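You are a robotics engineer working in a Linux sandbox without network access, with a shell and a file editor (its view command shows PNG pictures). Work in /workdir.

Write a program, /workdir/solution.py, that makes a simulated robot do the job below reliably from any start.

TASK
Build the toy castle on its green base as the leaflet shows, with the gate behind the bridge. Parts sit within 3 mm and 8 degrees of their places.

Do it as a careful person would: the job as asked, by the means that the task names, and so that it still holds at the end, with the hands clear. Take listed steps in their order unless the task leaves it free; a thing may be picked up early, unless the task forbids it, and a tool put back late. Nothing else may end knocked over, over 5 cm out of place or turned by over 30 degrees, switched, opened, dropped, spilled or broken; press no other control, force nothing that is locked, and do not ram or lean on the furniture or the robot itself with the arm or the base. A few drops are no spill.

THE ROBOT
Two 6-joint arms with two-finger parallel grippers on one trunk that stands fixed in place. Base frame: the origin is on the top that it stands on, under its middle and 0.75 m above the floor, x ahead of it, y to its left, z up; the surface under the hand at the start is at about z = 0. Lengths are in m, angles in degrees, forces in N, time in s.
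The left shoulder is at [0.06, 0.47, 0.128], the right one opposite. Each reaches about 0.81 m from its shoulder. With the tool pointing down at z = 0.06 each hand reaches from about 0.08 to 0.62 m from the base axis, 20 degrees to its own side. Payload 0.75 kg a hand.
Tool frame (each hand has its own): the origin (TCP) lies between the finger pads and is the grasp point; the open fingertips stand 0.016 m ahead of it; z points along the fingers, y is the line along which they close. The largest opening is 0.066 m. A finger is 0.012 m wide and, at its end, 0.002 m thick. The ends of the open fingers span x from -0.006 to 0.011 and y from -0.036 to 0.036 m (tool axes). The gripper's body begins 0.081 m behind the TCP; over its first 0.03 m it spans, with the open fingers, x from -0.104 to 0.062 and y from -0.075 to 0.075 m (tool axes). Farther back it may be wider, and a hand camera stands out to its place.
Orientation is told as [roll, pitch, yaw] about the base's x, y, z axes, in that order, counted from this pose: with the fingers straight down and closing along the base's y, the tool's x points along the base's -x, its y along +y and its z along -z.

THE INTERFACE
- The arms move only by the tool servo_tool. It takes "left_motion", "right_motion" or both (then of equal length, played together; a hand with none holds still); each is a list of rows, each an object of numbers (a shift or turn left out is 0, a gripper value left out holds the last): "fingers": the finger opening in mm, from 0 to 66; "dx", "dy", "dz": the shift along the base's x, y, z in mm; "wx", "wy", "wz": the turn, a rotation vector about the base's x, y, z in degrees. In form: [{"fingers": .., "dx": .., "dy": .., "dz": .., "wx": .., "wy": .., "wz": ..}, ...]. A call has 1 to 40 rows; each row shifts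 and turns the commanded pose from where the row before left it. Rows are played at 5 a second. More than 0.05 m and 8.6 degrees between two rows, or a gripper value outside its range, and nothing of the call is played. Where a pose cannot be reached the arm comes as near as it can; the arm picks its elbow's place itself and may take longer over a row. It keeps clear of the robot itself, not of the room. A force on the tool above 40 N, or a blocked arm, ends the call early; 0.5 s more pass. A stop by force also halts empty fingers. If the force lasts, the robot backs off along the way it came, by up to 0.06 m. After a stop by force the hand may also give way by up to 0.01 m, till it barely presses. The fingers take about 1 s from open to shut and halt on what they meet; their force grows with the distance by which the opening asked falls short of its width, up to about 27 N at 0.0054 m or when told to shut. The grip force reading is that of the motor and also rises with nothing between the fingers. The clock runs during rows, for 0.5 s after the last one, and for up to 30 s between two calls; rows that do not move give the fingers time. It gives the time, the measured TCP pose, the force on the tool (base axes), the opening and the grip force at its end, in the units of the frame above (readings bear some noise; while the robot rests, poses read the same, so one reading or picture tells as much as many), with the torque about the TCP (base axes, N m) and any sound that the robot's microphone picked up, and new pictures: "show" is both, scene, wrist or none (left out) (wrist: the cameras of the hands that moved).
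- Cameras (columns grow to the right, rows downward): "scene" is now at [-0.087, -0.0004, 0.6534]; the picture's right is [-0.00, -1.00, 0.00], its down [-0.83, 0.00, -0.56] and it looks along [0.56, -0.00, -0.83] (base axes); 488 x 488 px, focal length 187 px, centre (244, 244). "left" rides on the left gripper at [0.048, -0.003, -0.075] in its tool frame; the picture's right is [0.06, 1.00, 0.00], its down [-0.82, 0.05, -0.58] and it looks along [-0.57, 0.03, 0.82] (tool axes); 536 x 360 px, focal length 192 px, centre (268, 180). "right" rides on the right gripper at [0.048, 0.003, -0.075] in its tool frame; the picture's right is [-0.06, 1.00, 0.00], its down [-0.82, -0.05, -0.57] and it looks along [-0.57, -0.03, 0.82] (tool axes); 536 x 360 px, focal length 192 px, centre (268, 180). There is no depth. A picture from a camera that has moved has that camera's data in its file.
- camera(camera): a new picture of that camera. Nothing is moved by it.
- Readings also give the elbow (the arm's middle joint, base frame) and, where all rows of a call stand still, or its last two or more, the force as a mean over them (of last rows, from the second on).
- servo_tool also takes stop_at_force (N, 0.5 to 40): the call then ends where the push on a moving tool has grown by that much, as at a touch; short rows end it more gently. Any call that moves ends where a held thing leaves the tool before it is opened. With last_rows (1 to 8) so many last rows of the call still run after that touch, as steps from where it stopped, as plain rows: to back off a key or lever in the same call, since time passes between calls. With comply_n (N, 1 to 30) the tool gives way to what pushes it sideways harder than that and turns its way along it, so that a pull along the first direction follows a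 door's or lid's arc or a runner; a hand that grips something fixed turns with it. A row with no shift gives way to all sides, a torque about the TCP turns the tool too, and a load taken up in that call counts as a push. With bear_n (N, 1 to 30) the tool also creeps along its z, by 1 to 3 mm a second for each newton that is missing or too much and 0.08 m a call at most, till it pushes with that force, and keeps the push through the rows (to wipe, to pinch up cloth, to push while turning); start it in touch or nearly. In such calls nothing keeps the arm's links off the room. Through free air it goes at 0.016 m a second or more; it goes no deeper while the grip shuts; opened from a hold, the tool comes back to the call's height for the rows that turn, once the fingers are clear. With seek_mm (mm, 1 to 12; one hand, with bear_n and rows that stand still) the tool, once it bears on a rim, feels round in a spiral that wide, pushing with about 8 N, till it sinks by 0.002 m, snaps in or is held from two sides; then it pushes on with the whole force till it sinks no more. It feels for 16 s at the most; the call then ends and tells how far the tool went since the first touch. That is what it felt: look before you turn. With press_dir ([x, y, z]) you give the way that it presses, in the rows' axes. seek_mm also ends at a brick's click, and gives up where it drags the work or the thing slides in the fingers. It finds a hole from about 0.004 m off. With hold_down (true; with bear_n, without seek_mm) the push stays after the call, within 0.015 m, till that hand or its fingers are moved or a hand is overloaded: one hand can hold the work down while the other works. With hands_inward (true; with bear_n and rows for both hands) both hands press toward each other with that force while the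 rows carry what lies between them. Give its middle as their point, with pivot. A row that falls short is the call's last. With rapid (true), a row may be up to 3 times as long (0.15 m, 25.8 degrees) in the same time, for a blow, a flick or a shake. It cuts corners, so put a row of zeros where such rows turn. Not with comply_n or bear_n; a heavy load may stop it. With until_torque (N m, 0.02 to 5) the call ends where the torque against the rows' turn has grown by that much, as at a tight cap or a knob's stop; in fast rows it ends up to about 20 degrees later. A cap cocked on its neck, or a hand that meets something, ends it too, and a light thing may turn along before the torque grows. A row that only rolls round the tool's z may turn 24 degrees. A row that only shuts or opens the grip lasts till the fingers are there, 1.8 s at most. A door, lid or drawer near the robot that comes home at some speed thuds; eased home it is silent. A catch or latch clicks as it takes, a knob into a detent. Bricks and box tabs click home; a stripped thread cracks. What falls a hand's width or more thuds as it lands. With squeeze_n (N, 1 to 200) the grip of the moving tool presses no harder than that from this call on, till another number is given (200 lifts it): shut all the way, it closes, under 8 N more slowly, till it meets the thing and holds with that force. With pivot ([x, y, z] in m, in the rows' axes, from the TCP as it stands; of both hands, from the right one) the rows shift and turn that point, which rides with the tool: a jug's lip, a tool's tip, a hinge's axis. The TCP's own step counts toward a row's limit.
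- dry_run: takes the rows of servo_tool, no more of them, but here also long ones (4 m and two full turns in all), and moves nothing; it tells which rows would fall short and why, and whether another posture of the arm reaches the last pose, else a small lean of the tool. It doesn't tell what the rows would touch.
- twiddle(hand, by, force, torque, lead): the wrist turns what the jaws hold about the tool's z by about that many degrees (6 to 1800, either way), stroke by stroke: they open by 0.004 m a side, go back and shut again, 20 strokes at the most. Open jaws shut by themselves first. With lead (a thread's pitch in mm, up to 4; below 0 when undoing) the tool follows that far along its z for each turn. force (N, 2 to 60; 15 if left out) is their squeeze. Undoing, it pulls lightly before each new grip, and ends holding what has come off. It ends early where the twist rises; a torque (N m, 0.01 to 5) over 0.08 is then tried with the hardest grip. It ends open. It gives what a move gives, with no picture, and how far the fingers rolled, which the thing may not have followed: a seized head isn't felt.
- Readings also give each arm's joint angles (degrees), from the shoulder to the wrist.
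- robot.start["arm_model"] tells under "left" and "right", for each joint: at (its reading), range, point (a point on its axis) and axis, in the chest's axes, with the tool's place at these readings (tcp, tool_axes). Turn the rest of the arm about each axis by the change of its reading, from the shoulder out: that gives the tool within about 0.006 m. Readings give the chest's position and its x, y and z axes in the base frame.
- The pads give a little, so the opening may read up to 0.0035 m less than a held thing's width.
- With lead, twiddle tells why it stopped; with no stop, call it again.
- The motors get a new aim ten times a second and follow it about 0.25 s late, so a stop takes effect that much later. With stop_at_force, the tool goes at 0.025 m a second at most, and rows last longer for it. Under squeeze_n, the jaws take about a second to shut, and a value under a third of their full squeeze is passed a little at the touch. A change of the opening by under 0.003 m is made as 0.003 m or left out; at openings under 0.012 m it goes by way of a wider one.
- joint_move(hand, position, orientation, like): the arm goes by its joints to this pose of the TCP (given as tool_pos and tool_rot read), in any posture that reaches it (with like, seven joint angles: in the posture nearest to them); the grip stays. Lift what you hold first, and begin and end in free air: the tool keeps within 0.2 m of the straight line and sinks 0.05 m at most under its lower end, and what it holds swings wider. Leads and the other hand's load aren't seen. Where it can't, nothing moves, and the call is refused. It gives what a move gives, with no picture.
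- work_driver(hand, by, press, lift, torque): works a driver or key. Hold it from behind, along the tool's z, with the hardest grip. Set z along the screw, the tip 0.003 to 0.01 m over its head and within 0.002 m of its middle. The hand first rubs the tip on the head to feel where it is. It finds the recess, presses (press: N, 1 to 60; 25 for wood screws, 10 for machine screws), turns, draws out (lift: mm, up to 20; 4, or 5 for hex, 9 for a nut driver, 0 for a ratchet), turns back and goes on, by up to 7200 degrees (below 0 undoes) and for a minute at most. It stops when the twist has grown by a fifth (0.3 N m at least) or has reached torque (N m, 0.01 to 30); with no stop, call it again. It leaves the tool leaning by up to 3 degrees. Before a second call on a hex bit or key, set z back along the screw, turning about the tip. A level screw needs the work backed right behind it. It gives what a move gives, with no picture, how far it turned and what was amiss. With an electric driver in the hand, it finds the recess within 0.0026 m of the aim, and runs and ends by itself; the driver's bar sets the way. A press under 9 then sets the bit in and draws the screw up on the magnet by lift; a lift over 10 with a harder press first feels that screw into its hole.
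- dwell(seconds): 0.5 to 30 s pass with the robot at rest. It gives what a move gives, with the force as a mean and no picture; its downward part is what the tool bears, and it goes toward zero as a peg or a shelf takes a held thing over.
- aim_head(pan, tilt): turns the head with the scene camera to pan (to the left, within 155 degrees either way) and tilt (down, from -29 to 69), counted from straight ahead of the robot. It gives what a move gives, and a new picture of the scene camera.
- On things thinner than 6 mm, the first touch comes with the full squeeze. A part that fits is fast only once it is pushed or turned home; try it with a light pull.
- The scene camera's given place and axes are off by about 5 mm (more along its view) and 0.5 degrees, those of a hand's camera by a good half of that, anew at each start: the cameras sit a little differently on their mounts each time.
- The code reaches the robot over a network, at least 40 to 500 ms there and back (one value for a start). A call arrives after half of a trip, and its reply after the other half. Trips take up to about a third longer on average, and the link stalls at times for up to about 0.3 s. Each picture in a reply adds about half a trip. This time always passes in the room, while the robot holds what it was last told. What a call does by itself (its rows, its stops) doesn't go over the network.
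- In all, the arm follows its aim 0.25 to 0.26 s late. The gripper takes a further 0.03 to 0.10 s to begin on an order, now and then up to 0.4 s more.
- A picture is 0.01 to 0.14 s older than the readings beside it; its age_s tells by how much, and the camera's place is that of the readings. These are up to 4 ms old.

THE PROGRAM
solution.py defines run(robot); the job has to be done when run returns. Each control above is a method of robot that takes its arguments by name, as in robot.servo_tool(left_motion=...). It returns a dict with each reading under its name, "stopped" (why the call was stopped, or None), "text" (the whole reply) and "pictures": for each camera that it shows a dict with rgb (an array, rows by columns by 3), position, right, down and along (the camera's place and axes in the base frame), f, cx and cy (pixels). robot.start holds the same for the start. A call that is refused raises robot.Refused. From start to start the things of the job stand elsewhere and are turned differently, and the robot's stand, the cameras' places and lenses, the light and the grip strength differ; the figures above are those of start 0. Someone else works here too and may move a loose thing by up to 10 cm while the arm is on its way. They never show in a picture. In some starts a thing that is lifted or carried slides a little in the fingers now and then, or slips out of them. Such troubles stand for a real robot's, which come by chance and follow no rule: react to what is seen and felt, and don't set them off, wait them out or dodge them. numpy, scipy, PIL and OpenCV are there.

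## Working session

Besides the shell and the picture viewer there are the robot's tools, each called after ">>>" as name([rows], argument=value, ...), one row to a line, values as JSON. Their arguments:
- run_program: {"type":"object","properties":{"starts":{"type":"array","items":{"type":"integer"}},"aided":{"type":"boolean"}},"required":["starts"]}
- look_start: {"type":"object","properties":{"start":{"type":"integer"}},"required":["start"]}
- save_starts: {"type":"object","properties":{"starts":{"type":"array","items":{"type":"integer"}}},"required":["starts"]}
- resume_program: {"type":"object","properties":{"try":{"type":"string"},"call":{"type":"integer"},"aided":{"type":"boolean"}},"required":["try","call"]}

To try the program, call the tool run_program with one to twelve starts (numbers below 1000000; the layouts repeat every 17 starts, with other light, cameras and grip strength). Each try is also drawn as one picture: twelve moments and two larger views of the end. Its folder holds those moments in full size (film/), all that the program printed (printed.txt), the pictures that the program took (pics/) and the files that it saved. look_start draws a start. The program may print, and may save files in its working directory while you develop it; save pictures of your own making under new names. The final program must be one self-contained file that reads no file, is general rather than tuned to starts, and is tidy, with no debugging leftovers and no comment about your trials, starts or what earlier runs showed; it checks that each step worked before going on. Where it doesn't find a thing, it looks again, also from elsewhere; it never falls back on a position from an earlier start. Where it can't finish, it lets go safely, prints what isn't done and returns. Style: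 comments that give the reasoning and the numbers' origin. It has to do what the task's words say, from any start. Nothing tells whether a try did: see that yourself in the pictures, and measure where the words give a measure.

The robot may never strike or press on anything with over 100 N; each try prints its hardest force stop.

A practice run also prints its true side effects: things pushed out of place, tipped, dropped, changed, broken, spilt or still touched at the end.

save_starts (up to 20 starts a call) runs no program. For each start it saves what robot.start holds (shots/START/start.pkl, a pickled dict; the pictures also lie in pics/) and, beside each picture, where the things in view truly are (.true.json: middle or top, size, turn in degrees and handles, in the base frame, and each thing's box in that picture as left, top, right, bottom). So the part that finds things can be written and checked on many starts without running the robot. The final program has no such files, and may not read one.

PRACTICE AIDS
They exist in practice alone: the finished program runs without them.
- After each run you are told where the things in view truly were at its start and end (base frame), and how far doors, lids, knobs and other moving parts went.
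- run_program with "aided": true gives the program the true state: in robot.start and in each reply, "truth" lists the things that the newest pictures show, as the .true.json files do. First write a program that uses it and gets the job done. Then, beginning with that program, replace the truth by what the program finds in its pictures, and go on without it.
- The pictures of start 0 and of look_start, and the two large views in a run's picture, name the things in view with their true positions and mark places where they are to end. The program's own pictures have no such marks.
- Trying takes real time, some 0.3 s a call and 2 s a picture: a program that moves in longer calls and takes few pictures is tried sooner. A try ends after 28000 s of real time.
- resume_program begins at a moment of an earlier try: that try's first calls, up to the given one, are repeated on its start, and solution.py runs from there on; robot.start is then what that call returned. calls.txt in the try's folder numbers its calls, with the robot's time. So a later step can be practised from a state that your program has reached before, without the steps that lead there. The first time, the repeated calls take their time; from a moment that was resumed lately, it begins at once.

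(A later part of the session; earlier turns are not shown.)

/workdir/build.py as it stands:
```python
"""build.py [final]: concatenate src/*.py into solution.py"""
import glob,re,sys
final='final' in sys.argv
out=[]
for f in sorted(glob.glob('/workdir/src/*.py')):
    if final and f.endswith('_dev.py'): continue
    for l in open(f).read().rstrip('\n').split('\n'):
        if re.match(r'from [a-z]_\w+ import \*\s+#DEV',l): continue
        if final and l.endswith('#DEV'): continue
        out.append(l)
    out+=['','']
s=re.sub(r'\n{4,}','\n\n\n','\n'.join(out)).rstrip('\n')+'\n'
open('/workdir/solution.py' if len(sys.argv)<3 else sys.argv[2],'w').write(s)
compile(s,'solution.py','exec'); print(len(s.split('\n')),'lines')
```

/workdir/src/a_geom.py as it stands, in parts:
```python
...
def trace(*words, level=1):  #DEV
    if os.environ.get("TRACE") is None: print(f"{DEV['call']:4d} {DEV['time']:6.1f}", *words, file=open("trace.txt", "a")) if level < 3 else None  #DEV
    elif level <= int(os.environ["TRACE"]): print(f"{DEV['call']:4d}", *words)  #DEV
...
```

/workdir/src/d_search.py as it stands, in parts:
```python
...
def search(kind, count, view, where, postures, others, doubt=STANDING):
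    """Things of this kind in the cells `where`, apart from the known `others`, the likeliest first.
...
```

```bash
cd /workdir; for s in 135 137 138 140 145; do echo == $s; grep -E "TROUBLE|FORGET|STUDY|SLID|ADOPT|MOVE roof|closed" runs/042_start$s/trace.txt | grep -B3 -A4 TROUBLE | cut -c1-190; done; cat > dev/rs.py <<'EOF'
import glob,re,collections,sys
tab=collections.defaultdict(lambda:[0,0,[]])
for f in sorted(glob.glob('/workdir/runs/0*/trace.txt')):
    if int(f.split('/')[3][:3])<int(sys.argv[1]): continue
    cur=None
    for l in open(f):
        m=re.search(r'MOVE (\w+) lean (\d+)>(\d+) start pitch \[ *([-\d.]+).*\] w ([\d.]+) (\w+)',l)
        if m:
            cur=(m.group(1),m.group(5),'lying' if int(m.group(2))>5 else '')+((round(float(m.group(4))/7.5)*7.5,) if m.group(1)=='roof' and int(m.group(2))<5 else ()); tab[cur][0]+=1
        if cur and 'TROUBLE' in l:
            if 'left the tool' in l or 'not in the fingers' in l: tab[cur][1]+=1; tab[cur][2].append(f.split('/')[3][9:]+':'+''.join(re.findall(r'row (\d+)',l)))
            cur=None
for k,v in sorted(tab.items()): print(k,v)
EOF
python dev/rs.py 26
```

```text
== 135
 542  776.2  closed 42.9 45 15.6
 560  799.4 MOVE roof lean 0>0 start pitch [15.   -0.01] w 45 right direct cost 0.2 from [ 330.83 -201.57   -0.02] to [282.75 -60.05 118.93] pitch [14.92  0.06] grip cost 0
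 573  817.5  closed 42.5 45 16.4
 576  821.8 TROUBLE stopped in row 4 (right hand): the held thing left the tool; the commanded pose is now the measured one 
 579  824.5   FORGET roof [ 335.49 -195.84  110.44]
 595  849.5   STUDY roof 35 [307, 304, 305, 307, 312, 311, 312] at [ 319.51 -169.14   49.49] up [0. 0. 1.] low -0.0
 611  879.8 MOVE roof lean 0>0 start pitch [15.    0.02] w 45 right detour cost 0.4 from [ 319.35 -168.34   -0.01] to [ 310. -200.    0.] pitch [15. -0.] grip cost 0
 621  893.3  closed 44.5 45 10.0
 625  899.3 TROUBLE stopped in row 16 (right hand): the held thing left the tool; the commanded pose is now the measured one 
 629  902.0   SLID roof [ -7.41   7.31 -19.71  -0.2   -0.22  -5.57]
 651  937.1 MOVE roof lean 0>0 start pitch [22.5  0. ] w 45 right direct cost 0.2 from [ 303.19 -191.25   -0.  ] to [284.48 -60.62 118.97] pitch [22.4   0.05] grip cost 0
 662  954.0  closed 43.7 45 16.2
== 137
 515  731.3  closed 42.5 45 15.4
 519  738.5   SLID roof [ -4.55  -8.3   -6.   -12.76   7.09   0.07]
 522  741.8   SLID roof [-4.84 -8.19 -8.68 -9.35  5.47  0.  ]
 524  743.9 TROUBLE stopped in row 1 (right hand): the held thing left the tool; the commanded pose is now the measured one 
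 527  746.6   FORGET roof [285.07 -84.08 137.78]
 543  769.3   STUDY roof 150 [213, 163, 213, 26, 203] at [287.19 -75.63 169.23] up [ 0.   -0.01  1.  ] low 119.5
 543  769.3   ADOPT roof
== 138
 437  705.0  closed 14.3 14.5 18.6
 459  737.7 MOVE roof lean 0>0 start pitch [30.03  0.01] w 45 right direct cost 2.2 from [ 338.31 -333.15    0.02] to [333.25  81.12 118.8 ] pitch [30.02  0.02] grip cost 0
 471  758.0  closed 43.7 45 14.8
 472  759.8 TROUBLE stopped in row 6 (right hand): the held thing left the tool; the commanded pose is now the measured one 
 476  763.0   SLID roof [  2.51  -3.8  -30.43   0.1   -0.18  -2.5 ]
 499  801.6 MOVE roof lean 0>0 start pitch [30.    0.01] w 45 right direct cost 2.2 from [ 431.61 -481.69   -0.01] to [333.27  81.38 118.8 ] pitch [30.02  0.03] grip cost 0
 510  819.5  closed 43.7 45 12.2
 514  831.6   SLID roof [-0.57 -1.24 -1.4  -5.66  3.18  0.02]
== 140
  75  129.1   SLID tower [ -1.25   1.14 -17.76   1.08   0.23   0.03]
  98  159.5  closed 51.1 52.1 18.5
 126  199.1  closed 51.1 52.1 20.0
 130  204.2 TROUBLE the tower is not in the fingers as it was 
 146  228.6   FORGET tower [213.54 172.78  25.85]
 164  261.9   STUDY tower 35 [204, 275, 275, 275, 203, 275, 203] at [200.92 199.44  31.61] up [-1. -0.  0.] low -0.0
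 193  317.4  closed 51.1 52.1 19.4
 198  327.4   SLID tower [ 0.35 -1.63 -3.1  -2.02 -0.43 -0.15]
--
 442  656.1  closed 43.3 43.6 19.3
 472  700.1  closed 51.1 52.2 18.5
 495  734.8   FORGET turret [365.26 227.66   0.  ]
 495  734.8 TROUBLE the turret is not where the fingers are to shut 
 514  760.9   STUDY turret 35 [287, 282, 295, 286, 278, 285, 284] at [415.5  167.48  34.49] up [-0. -0.  1.] low -0.0
 539  803.2  closed 51.1 52.2 18.0
 566  843.5  closed 51.1 52.2 18.6
 596  889.2  closed 14.0 14.5 17.5
== 145
 521  761.6  closed 42.0 45 15.4
 540  784.9 MOVE roof lean 0>0 start pitch [15. -0.] w 45 right direct cost 0.3 from [ 301.85 -452.63    0.  ] to [274.74 -57.3  118.89] pitch [14.99  0.06] grip cost 0
 550  799.6  closed 42.3 45 16.1
 551  801.3 TROUBLE stopped in row 6 (right hand): the held thing left the tool; the commanded pose is now the measured one 
 554  804.1   FORGET roof [ 305.55 -451.76   34.72]
 571  831.2   STUDY roof 35 [193, 192, 195, 190, 197, 193, 197] at [ 313.38 -468.43   49.49] up [-0.  0.  1.] low -0.0
 587  864.1 MOVE roof lean 0>0 start pitch [15. -0.] w 45 right direct cost 0.3 from [ 313.39 -468.43   -0.01] to [275.52 -59.41 118.9 ] pitch [14.99  0.06] grip cost 0
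 592  871.9   FORGET roof [ 313.39 -468.43   -0.01]
 592  871.9 TROUBLE the roof is not where the fingers are to shut 
 609  896.5   STUDY roof 35 [323, 323, 322, 320, 326, 317, 321] at [ 335.55 -524.44   49.48] up [ 0. -0.  1.] low -0.0
 624  927.8 MOVE roof lean 0>0 start pitch [22.51  0.  ] w 45 right direct cost 0.3 from [ 335.56 -524.43   -0.02] to [275.63 -59.61 118.9 ] pitch [22.49  0.06] grip cost 0
 633  941.0  closed 42.7 45 9.6
('battlement', '11.8', '') [177, 0, []]
('battlement', '11.8', 'lying') [1, 0, []]
('bridge', '43.6', '') [60, 0, []]
('bridge', '43.6', 'lying') [1, 0, []]
('flag', '14.5', '') [80, 0, []]
('flag', '14.5', 'lying') [1, 0, []]
('gate', '11.8', '') [61, 0, []]
('gate', '11.8', 'lying') [2, 0, []]
('gate', '58', 'lying') [2, 0, []]
('keep', '34.2', '') [58, 0, []]
('keep', '34.2', 'lying') [4, 0, []]
('roof', '37', '', 30.0) [12, 4, ['19:6', '20:6', '26:5', '27:27']]
('roof', '37', 'lying') [1, 0, []]
('roof', '45', '', 15.0) [32, 6, ['115:6', '134:5', '135:4', '135:16', '137:1', '145:6']]
('roof', '45', '', 22.5) [86, 4, ['20:9', '113:23', '113:7', '127:26']]
('roof', '45', '', 30.0) [57, 1, ['138:6']]
('roof', '45', '', 37.5) [1, 0, []]
('roof', '45', 'lying') [1, 0, []]
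('roof', '53', '', 15.0) [2, 0, []]
('roof', '53', '', 22.5) [2, 0, []]
('roof', '53', 'lying') [5, 0, []]
('tower', '44.75', '') [1, 0, []]
('tower', '52.1', '') [187, 1, ['140:']]
('tower', '52.1', 'lying') [5, 0, []]
('turret', '52.2', '') [179, 0, []]
('turret', '52.2', 'lying') [2, 0, []]
```

```bash
cd /workdir && ls && ls src dev old && wc -l src/* && grep -n "def strain" -A60 src/g_plan.py
```

```text
build.py
cases
dev
drop.off
ld.py
mont.py
old
pics
runs
shots
show.py
solution.py
src
start0
tab.py
tmp
dev:
c1.py
cal.py
cal_finger.py
carve.py
chk.py
e1.py
e2.py
e3.py
e4.py
f1.py
f2.py
g1.py
j1.py
j2.py
k1.py
mk.py
off.py
p1.py
p2.py
p3.py
p4.py
pm.py
q1.py
q10.py
q11.py
q12.py
q2.py
q3.py
q4.py
q5.py
q6.py
q7.py
q8.py
q9.py
r1.py
r2.py
rl.py
rs.py
s1.py
s2.py
sheet.py
sv.py
t1.py
t2.py
t3.py
t4.py
t5.py
t6.py
t7.py
tr.sh
tri.py
u1.py
u2.py
v1.py
v2.py
v3.py
w1.py
w2.py
w3.py
w4.py
x_conf.py
x_conf2.py
x_flag.py
x_flag2.py
x_flag3.py
x_head.py
x_head2.py
x_insp.py
x_push.py
x_roof.py
x_wall.py
xlib.py
y1.py
y10.py
y11.py
y12.py
y13.py
y14.py
y2.py
y3.py
y4.py
y5.py
y5b.py
y6.py
y7.py
y8.py
y9.py

old:
final_033.py
src
src_ctx10
src_ctx11
src_ctx12
src_ctx5
src_ctx6
src_ctx7
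src_ctx8
src_ctx9

src:
a_geom.py
b_shapes.py
c_vision.py
d_search.py
e_arm.py
f_scene.py
g_plan.py
h_job.py
z_dev.py
   224 src/a_geom.py
   156 src/b_shapes.py
   334 src/c_vision.py
   255 src/d_search.py
   259 src/e_arm.py
   261 src/f_scene.py
   296 src/g_plan.py
   542 src/h_job.py
   123 src/z_dev.py
  2450 total
124:    def strain(self, arm, grip):
125-        tool = self.pose(grip) @ grip.T
126-        if tool[2, 2] > -STEEPEST:
127-            return np.inf
128-        # Leaning away from its camera, the hand sees the part's side and what is under it.
129-        pitch, roll = np.degrees(np.arcsin(-tool[2, :2]))
130-        cost = ((pitch - (8 if self.part.kind in ("gate", "battlement") else 20)) / 25) ** 2 + abs(roll) / 30
131-        cost += (lean_of(self.pose(grip)) - lean_of(self.T)) / 2.5
132-        for T in (tool, shifted(tool, self.rise * UP), backed(tool, grip.back)):
133-            q = arm.joints_for(T)
134-            if arm.spare(q) < 3:
135-                return np.inf
136-            cost += 2 * np.exp(-arm.spare(q) / 10) + (q[3] / 120) ** 2
137-        return cost
138-
139-    def crowding(self, arm, grip):
140-        tool = self.pose(grip) @ grip.T
141-        least = arm.own_gap(tool, grip.opening)
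142-        for T in (tool, *(backed(tool, share * grip.back) for share in (0.5, 1)),
143-                  *(shifted(tool, share * self.rise * UP) for share in (0.5, 1))):
144-            bodies = arm.parts(T, grip.opening)
145-            # Only the fingertips may come as near as 3 mm to the table.
146-            least = min(least, clearance(bodies, self.obstacles), bodies[0].lowest() - 4)
147-            if least < 3:
148-                return np.inf
149-        return 4 * max(0, 1 - least / 14) ** 2
150-
151-
152-class Planner:
153-    def __init__(self, scene):
154-        self.scene = scene
155-        self.tried = collections.Counter()  # a grip that has failed on a part costs more next time
156-
157-    def move(self, start, ends=(None,), among=None):
158-        """The best way from one stand to any of some others in one go, by a fine grip or by one of
159-        those given. With no ends, it is the best way to take the part. Clearances take long to
160-        check, so that is left out for moves that cannot be the best any more."""
161-        part, options = start.part, []
162-        for arm, grip in itertools.product(self.scene.arms, grips(part.kind)):
163-            if (grip.cost < ROUGH if among is None else grip in among) and start.strain(arm, grip) < np.inf:
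164-                cost = grip.cost + 2 * self.tried[part, arm, grip] + start.strain(arm, grip)
165-                options += [(cost + (end.strain(arm, grip) if end else 0), arm, grip, end) for end in ends]
166-        best = Move(np.inf, None, part, None, None)
167-        for cost, arm, grip, end in sorted(options, key=lambda option: option[0]):
168-            for stand in filter(None, (start, end)):
169-                cost += stand.crowding(arm, grip) if cost < best.cost else 0
170-            if cost < best.cost:
171-                best = Move(cost, arm, part, grip, end and end.pose(grip))
172-        return best
173-
174-    def free_stands(self, part, postures, shun=None):
175-        """Poses on the table with room for the part and a hand, spot by spot, the nearest first."""
176-        others = [body for body in self.scene.standing() if body is not part]
177-        spots = grid(np.arange(110, 471, 20), span(440, 20), [0])
178-        if shun:
179-            spots = spots[np.linalg.norm(spots - shun.middle(), axis=1) > NEIGHBOURHOOD]
180-        room = np.full(len(spots), 70.0)
181-        for body, height in itertools.product(others, (5, 45)):
182-            room = np.minimum(room, body.shape.distance(carry(inverse(body.T), spots + height * UP)))
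183-        merits = np.where(room > 40, 4 * room - np.linalg.norm(spots - part.middle(), axis=1), -np.inf)
184-        for spot in spots[peaks(spots, merits, 50, 60)]:
```

```bash
cd /workdir && python build.py final tmp/final.py && wc tmp/final.py && awk 'length>120' tmp/final.py | wc -l && sed -n 1,420p tmp/final.py
```

```text
2275 lines
  2274  15145 118800 tmp/final.py
0
"""Builds the toy castle on its green base, in the order of the leaflet.

The pegs and slots leave about 1 mm of play, but the arms' readings are off by many times that. So
nothing is done by the readings alone. The program has a model of each part's edges, and fits it to
the hands' pictures: that tells where the parts are, how one sits in the fingers, and what the
readings get wrong. A part is lined up over its place by sight, lowered softly, and looked at once
it is let go. After any trouble the hands are emptied, the castle is checked, what is missing is
searched for, and the work goes on from what is then seen.

From the top down: poses and shapes, the kit and the robot, fitting and searching in pictures, an
arm, the scene, the planning of grips and ways, and the job itself.
"""
import collections
import contextlib
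import copy
import functools
import itertools

import cv2
import numpy as np
from scipy.linalg import block_diag
from scipy.spatial import ConvexHull, cKDTree
from scipy.spatial.transform import Rotation

# ---------------------------------------------------------------------------------------------
# Poses. Lengths are in mm and angles in degrees throughout; a pose is a 4 x 4 matrix.
# ---------------------------------------------------------------------------------------------

UP = np.array([0.0, 0.0, 1.0])


def turn(*rotvec):
    """Rotation matrix of a rotation vector."""
    return cv2.Rodrigues(np.radians(np.array(rotvec, float).reshape(3)))[0]


def rotvec(R):
    return np.degrees(Rotation.from_matrix(R[:3, :3]).as_rotvec())


def pose(p=(0, 0, 0), R=None, yaw=0.0):
    T = np.eye(4)
    T[:3, :3] = turn(0, 0, yaw) if R is None else R
    T[:3, 3] = p
    return T


def as_pose(six):
    return pose(six[:3], turn(six[3:]))


def inverse(T):
    return pose(-T[:3, :3].T @ T[:3, 3], T[:3, :3].T)


def carry(T, points):
    return np.asarray(points, float) @ T[:3, :3].T + T[:3, 3]


def shifted(T, shift):
    return pose(T[:3, 3] + shift, T[:3, :3])


def nudge(step, pivot):
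    """The motion that turns by step[3:] about the pivot and then shifts by step[:3]."""
    R = turn(step[3:])
    return pose(pivot + step[:3] - R @ pivot, R)


def offset(A, B):
    """Shift and turn that lead from pose A to pose B, as six numbers."""
    return np.r_[B[:3, 3] - A[:3, 3], rotvec(B[:3, :3] @ A[:3, :3].T)]


def between(A, B, share):
    return nudge(share * offset(A, B), A[:3, 3]) @ A


def norm(v):
    return float(np.linalg.norm(v))


def unit(v):
    return v / np.maximum(np.linalg.norm(v, axis=-1, keepdims=True), 1e-9)


def yaw_of(T):
    return float(np.degrees(np.arctan2(T[1, 0], T[0, 0])))


def lean_of(T):
    return float(np.degrees(np.arccos(np.clip(T[2, 2], -1, 1))))


def grid(*axes):
    return np.array(list(itertools.product(*axes)), float)


def span(half, step):
    return np.arange(-(half // step), half // step + 1) * step


# ---------------------------------------------------------------------------------------------
# Shapes: unions of convex solids, with points along their edges to look for in the pictures.
# ---------------------------------------------------------------------------------------------

class Solid:
    """Convex hull of some corners. Edges bent by less than `smooth` only show as its outline."""

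    def __init__(self, corners, smooth=0.0):
        self.corners, self.smooth = np.asarray(corners, float), smooth
        planes = []
        for plane in ConvexHull(self.corners).equations:
            if not any(np.allclose(plane, known, atol=1e-5) for known in planes):
                planes.append(plane)
        self.planes = np.array(planes)
        self.middle = (self.corners.min(0) + self.corners.max(0)) / 2
        self.radius = np.linalg.norm(self.corners - self.middle, axis=1).max()

    def distance(self, points):
        """Signed distance, exact in front of a face and a little short near edges."""
        return (points @ self.planes[:, :3].T + self.planes[:, 3]).max(-1)

    def edges(self):
        on = np.abs(self.corners @ self.planes[:, :3].T + self.planes[:, 3]) < 1e-4
        for i, j in itertools.combinations(range(len(self.corners)), 2):
            faces = np.flatnonzero(on[i] & on[j])
            if len(faces) == 2:
                left, right = self.planes[faces, :3]
                soft = left @ right > np.cos(np.radians(self.smooth))
                yield self.corners[i], self.corners[j], left, right, soft


class Shape:
    """Solids plus painted lines (start, end, normal of the face that bears them)."""

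    def __init__(self, solids, lines=(), spacing=2.0):
        self.solids = solids
        lines = np.array(lines, float).reshape(-1, 3, 3)
        self.corners = np.vstack([s.corners for s in solids] or list(lines[:, :2]))
        self.middle = (self.corners.min(0) + self.corners.max(0)) / 2
        self.radius = np.linalg.norm(self.corners - self.middle, axis=1).max()
        edges = [edge for solid in solids for edge in solid.edges()]
        edges += [(a, b, n, n, False) for a, b, n in lines]
        rows = []
        for k, (a, b, left, right, soft) in enumerate(edges):
            count = max(1, round(norm(b - a) / spacing))
            for share in (np.arange(count) + 0.5) / count:
                rows.append([*(a + share * (b - a)), *(b - a) / count, *left, *right, soft, k])
        rows = np.array(rows)
        # Probe a small circle round each point. Where solids meet flush, or the point is buried,
        # there is no edge to see; elsewhere the free probes tell the way out of the material.
        along = unit(rows[:, 3:6])
        angles = np.radians(np.arange(24) * 15 + 4)[:, None, None]
        circle = np.cos(angles) * rows[:, 6:9] + np.sin(angles) * np.cross(along, rows[:, 6:9])
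        free = self.distance(rows[:, :3] + 0.1 * circle) > 0
        painted = (rows[:, 6:9] == rows[:, 9:12]).all(1)
        real = (free.sum(0) > 1) & ((free.sum(0) != 12) | painted)
        rows = rows[real]
        self.points, self.steps = rows[:, :3], rows[:, 3:6]
        self.left, self.right = rows[:, 6:9], rows[:, 9:12]
        self.soft, self.edge = rows[:, 12] > 0, rows[:, 13].astype(int)
        self.out = unit((circle * free[..., None]).sum(0) + 1e-3 * circle[0])[real]
        # A thinner set of points for clearances, and some inside for the colour and the balance.
        skin = np.vstack([self.corners, self.points])
        self.skin = skin[np.unique(skin // 4, axis=0, return_index=True)[1]]
        cloud = np.random.default_rng(0).uniform(self.corners.min(0), self.corners.max(0), (4000, 3))
        self.inside = cloud[self.distance(cloud) < 0]

    def distance(self, points):
        distance = np.full(points.shape[:-1], np.inf)
        for solid in self.solids:
            distance = np.minimum(distance, solid.distance(points))
        return distance

    def meets(self, eye, rays):
        """At which share of each line from the eye to eye + ray it meets the shape; 1 if it does not."""
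        shares, ways = np.ones(len(rays)), unit(rays)
        for solid in self.solids:
            to = solid.middle - eye
            near = np.flatnonzero(to @ to - np.maximum(ways @ to, 0) ** 2 < solid.radius ** 2)
            if near.size:
                rate = rays[near] @ solid.planes[:, :3].T
                rate[rate == 0] = 1e-12
                t = -(solid.planes[:, :3] @ eye + solid.planes[:, 3]) / rate
                enters, leaves = np.where(rate < 0, t, 0).max(1), np.where(rate > 0, t, 1).min(1, initial=1)
                shares[near] = np.minimum(shares[near], np.where(enters < leaves, enters, 1))
        return shares


def rings(levels, sides, at=(0, 0)):
    """Corners of regular polygons given as (z, width); the first corner points along x."""
    angles = np.arange(sides) * 2 * np.pi / sides
    stretch = 1 / np.cos(np.pi / 6) if sides == 6 else 1.0  # hexagons are measured across flats
    return [(at[0] + stretch * width / 2 * np.cos(a), at[1] + stretch * width / 2 * np.sin(a), z)
            for z, width in levels for a in angles]


def hexagon(*levels, at=(0, 0)):
    return Solid(rings(levels, 6, at))


def cylinder(*levels, at=(0, 0)):
    return Solid(rings(levels, 16, at), 30)


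def box(xs, ys, zs):
    return Solid(grid(xs, ys, zs))


def polyline(points, normal):
    return [(a, b, normal) for a, b in zip(points[:-1], points[1:])]


# ---------------------------------------------------------------------------------------------
# The kit, measured from close pictures to about 0.3 mm. Each part stands on z = 0 of its frame.
# ---------------------------------------------------------------------------------------------

PLATE, STUD_CIRCLE, PINS = 12.0, 85.0, (-65.0, -95.0)
TOWER_SHOULDER, TURRET_CAP, KEEP_CAP = 61.8, 45.0, 127.9


def polar(radius, angle, z=0.0):
    return turn(0, 0, angle) @ [radius, 0, z]


def loop(points, normal):
    return polyline([*points, points[0]], normal)


def mouth(width, sides=6):
    return loop(rings([(0, width)], sides), -UP)


def windows(radius, half, sill, spring):
    arch = [(half * np.cos(a), spring + half * np.sin(a)) for a in np.radians(np.arange(0, 181, 45))]
    return [line for R in (turn(0, 0, a) for a in range(30, 360, 60))
            for line in loop([R @ [radius, y, z] for y, z in [(half, sill), *arch, (-half, sill)]], R[:, 0])]


def base_shape():
    """x points to the rear stud; sand, moat and path are painted on."""
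    plate = [turn(0, 0, a) @ [half, side * (half * np.tan(np.pi / 6) - 4), z]
             for z, half in ((0, 125.6), (PLATE - 0.6, 125.6), (PLATE, 125.0))
             for a in range(0, 360, 60) for side in (-1, 1)]
    solids = [Solid(plate, 35), hexagon((PLATE, 26.6), (23.9, 26.6), (26.2, 23))]
    solids += [hexagon((PLATE, 44.6), (21.85, 44.6), (24.1, 40.8), at=polar(STUD_CIRCLE, a))
               for a in (0, 120, 240)]
    solids += [cylinder((PLATE, 5.7), (20.5, 5.7), (22, 3.4), at=(x, 0)) for x in PINS]
    lines = loop([polar(STUD_CIRCLE, a, PLATE) for a in (0, 120, 240)], UP)
    lines += [((x, -y, PLATE), (x, y, PLATE), UP) for x, y in ((-61.3, 70), (-94.3, 80))]
    lines += polyline([(x, y, PLATE) for x, y in ((-123, 20.3), (-97.7, 20.3), (-97.7, -20.3), (-123, -20.3))], UP)
    return Shape(solids, lines)


def tower_shape():
    """x points between the two slots, which is toward the castle's middle."""
    solids = [hexagon((0, 52.1), (TOWER_SHOULDER, 52.1)),
              hexagon((TOWER_SHOULDER, 44.75), (67.8, 44.75), (70, 40.9))]
    solids += [Solid([turn(0, 0, a) @ [x, side * y, z] for x in (25.5, 32.8) for y in (6.7, 9.5) for z in (0, 55.3)])
               for a in (-30, 30) for side in (-1, 1)]
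    return Shape(solids, mouth(46.8))


def wall_shape(arch):
    thick = (-5.9, 5.9)
    solids = [box((x - 6, x + 6), thick, (50, 58)) for x in (-30.4, -10.15, 10.15, 30.4)]
    if not arch:
        return Shape(solids + [box((-47, 47), thick, (0, 50))])
    for side in (-1, 1):
        haunch = ((16.5, 23.8), (16.5, 50), (4.3, 50), (4.3, 35.8))
        solids += [box((side * 16.5, side * 47), thick, (0, 50)),
                   Solid([(side * x, y, z) for x, z in haunch for y in thick])]
    return Shape(solids + [box((-4.3, 4.3), thick, (35.8, 50))])


def bridge_shape():
    solids = [box((-28, 28), (-18.3, 18.3), (0, 5.2))]
    solids += [box((-28, 28), (side * 18.3, side * 21.8), (0, 17.3)) for side in (-1, 1)]
    return Shape(solids, [line for x in (-15, 15) for z, normal in ((5.2, UP), (0, -UP))
                          for line in loop(rings([(z, 7.7)], 12, (x, 0)), normal)])


def leaflet_shape():
    """A board that leans back by 30 degrees, with the rules between its panels."""
    R = turn(0, 30, 0)
    rules = [((-208, z), (208, z)) for z in (7, 97, 184, 270)] + [((y, 97), (y, 270)) for y in (-103, 0, 103)]
    return Shape([Solid(grid((0, 1), (-211, 211), (0, 302)) @ R.T)],
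                 [(R @ [0, *a], R @ [0, *b], -R[:, 0]) for a, b in rules], 5.0)


POLE = Shape([cylinder((0, 23.2), (3.2, 23.2)), cylinder((3.2, 14.5), (17.9, 14.5)),
              cylinder((17.9, 4.75), (70, 4.75))])
# The pennant is so thin that only its outline shows.
PENNANT = Shape([Solid([(x, y, z) for x, z in ((1.5, 48), (1.5, 67.7), (30, 58.2)) for y in (-0.6, 0.6)], 180)])

SHAPES = {
    "leaflet": leaflet_shape(),
    "base": base_shape(),
    "tower": tower_shape(),
    "gate": wall_shape(arch=True),
    "battlement": wall_shape(arch=False),
    "bridge": bridge_shape(),
    "keep": Shape([hexagon((0, 34.2), (118.9, 34.2)), hexagon((118.9, 40.2), (KEEP_CAP, 40.2)),
                   cylinder((KEEP_CAP, 6), (137, 6), (140, 3.4))],
                  windows(17.1, 2.25, 93.4, 108.5) + mouth(28.7)),
    "turret": Shape([hexagon((0, 52.2), (39.9, 52.2)), hexagon((39.9, 56.1), (TURRET_CAP, 56.1)),
                     cylinder((TURRET_CAP, 13.7), (67.8, 13.7), (69, 11.2))],
                    windows(26.1, 3.9, 9.9, 23.2) + mouth(46.8)),
    "flag": Shape(POLE.solids + PENNANT.solids, mouth(7.2, 12), 1.0),
    "roof": Shape([hexagon((0, 70.4), (99, 4))]),
}

# The smallest turn about its own axis that leaves each thing as it was.
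REPEAT = {"leaflet": 360, "base": 360, "tower": 360, "gate": 180, "battlement": 180, "bridge": 180,
          "keep": 60, "turret": 60, "flag": 360, "roof": 60}
HOLLOW = ("tower", "turret", "keep", "roof")  # open below, to go over a stud or peg
FACINGS = {"base": 6, "tower": 6}             # turns that are tried where they look nearly alike

# Colours against the bare table, as logarithms of brightness, red / green and green / blue: the
# middle and the spread. Seen like that, they hardly change with the light or the camera.
TINTS = {"leaflet": ((-0.3, 0, 0), (1, 0.3, 0.3)),
         "base": ((-0.7, -0.6, 0.55), (0.5, 0.25, 0.25)),
         "tower": ((-0.9, -0.06, -0.04), (0.5, 0.06, 0.06)),
         "gate": ((-0.55, 0.12, 0.3), (0.45, 0.08, 0.12)),
         "battlement": ((-0.8, -0.05, -0.04), (0.45, 0.06, 0.06)),
         "bridge": ((-1.3, 0.3, 0.26), (0.6, 0.13, 0.15)),
         "keep": ((-0.3, 0, 0.04), (0.45, 0.05, 0.05)),
         "turret": ((-0.3, 0.02, 0.17), (0.5, 0.06, 0.06)),
         "flag": ((-1.0, 0.85, 0.08), (0.6, 0.4, 0.2)),
         "roof": ((-1.45, 0.31, 0.06), (0.5, 0.12, 0.09))}


# ---------------------------------------------------------------------------------------------
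# The robot. The fingers are given shut, in the tool's axes; each moves by half the opening.
# ---------------------------------------------------------------------------------------------

def finger_edges(side):
    """The edges that stand out against the table in the hand's own picture."""
    ends = [((-1.8, 0.1, 16.3), (-22.1, 5.7, -40)), ((8.1, 0.1, 16.3), (-1.8, 0.1, 16.3)),
            ((8.1, 1.9, 16.3), (16.2, 19.5, -24.4)), ((24.4, 9, -43.1), (24.4, 22, -43.1))]
    return Shape([], [(*np.multiply(pair, [1, side, 1]), (1, 0, 0)) for pair in ends], 1.0)


def finger_shape(side):
    blade = [(x, y, 16.3) for x in (-1.8, 8.1) for y in (0.1, 1.9)]
    blade += [(-25, 6.5, -48), (21, 5, -38), (19, 25, -37), (-24, 26, -48)]
    return Shape([Solid(np.multiply(blade, [1, side, 1])),
                  box((-24, 24.6), (side * 5.6, side * 27), (-43, -56)),
                  box((-20, 19), (side * 6, side * 36), (-56, -81))], spacing=6.0)


FINGER_EDGES = {side: finger_edges(side) for side in (1, -1)}
FINGERS = {side: finger_shape(side) for side in (1, -1)}
TIP = np.array([3.0, 0.0, 15.0])  # the pads lean inward, so they bear at their very ends

# Within its stated bounds the gripper's body is a cross, as the other hand's camera shows: the
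# fingers' rail, a camera on either side of it, and the wrist behind.
GRIPPER = Shape([box((-28, 26), (-76, 76), (-73, -112)), box((26, 64), (-17, 17), (-68, -125)),
                 box((-45, -28), (-32, 32), (-76, -112)), box((-106, -28), (-27, 27), (-88, -145)),
                 box((-48, 48), (-42, 42), (-112, -235))], spacing=6.0)
FOREARM = Shape([box((-38, 38), (-38, 38), (0, -300))], spacing=10.0)

# An arm's foot. Dry runs tell its size: the robot keeps its hands some 3 mm clear of this.
PEDESTAL = Shape([Solid(np.vstack([grid((-x, x), (-y, y), (0, 83)) for x, y in ((106, 50), (59, 97))])),
                  cylinder((83, 126), (150, 126))], spacing=10.0)
CAMERA_POST = Shape([cylinder((0, 108), (25, 108)), cylinder((25, 70), (560, 70))], spacing=10.0)


# ---------------------------------------------------------------------------------------------
# Vision: poses are found by laying the shapes' edges on the edges in the pictures.
# ---------------------------------------------------------------------------------------------

class Body:
    """Something with a pose: a part, a hand or a camera. It moves along with its parent."""

    def __init__(self, T, shape=None, parent=None):
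        self.T, self.shape, self.parent = T, shape, parent
        self.bounded = self.box = None

    def line(self):
        return [self] + (self.parent.line() if self.parent else [])

    def middle(self):
        return carry(self.T, self.shape.middle) if self.shape else self.T[:3, 3]

    def meets(self, eye, rays):
        to = self.middle() - eye
        if not len(rays) or to @ to - max((unit(rays) @ to).max(), 0) ** 2 > self.shape.radius ** 2:
            return np.ones(len(rays))
        return self.shape.meets(carry(inverse(self.T), eye), rays @ self.T[:3, :3])

    def bounds(self):
        if self.bounded is not self.T:
            corners = carry(self.T, self.shape.corners)
            self.bounded, self.box = self.T, (corners.min(0), corners.max(0))
        return self.box

    def lowest(self):
        return self.bounds()[0][2]

    def gap(self, other):
        """Clearance to another body, as far as it is under 25 mm."""
        gap = 25.0
        low = np.maximum(self.bounds()[0], other.bounds()[0]) - gap
        high = np.minimum(self.bounds()[1], other.bounds()[1]) + gap
        if (low + gap < high).all():
            for a, b in ((self, other), (other, self)):
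                points = carry(a.T, a.shape.skin)
                points = points[((points > low) & (points < high)).all(1)]
                gap = b.shape.distance(carry(inverse(b.T), points)).min(initial=gap)
        return gap

    def overlaps(self, other):
        """Whether they cannot both be there. A peg may reach into this one, for that may be hollow."""
        skin, inside = (other.shape.distance(carry(inverse(other.T) @ self.T, points))
                        for points in (self.shape.skin, self.shape.inside[:100]))
        return skin.min() < -3 or (inside < 0).mean() > 0.25
```

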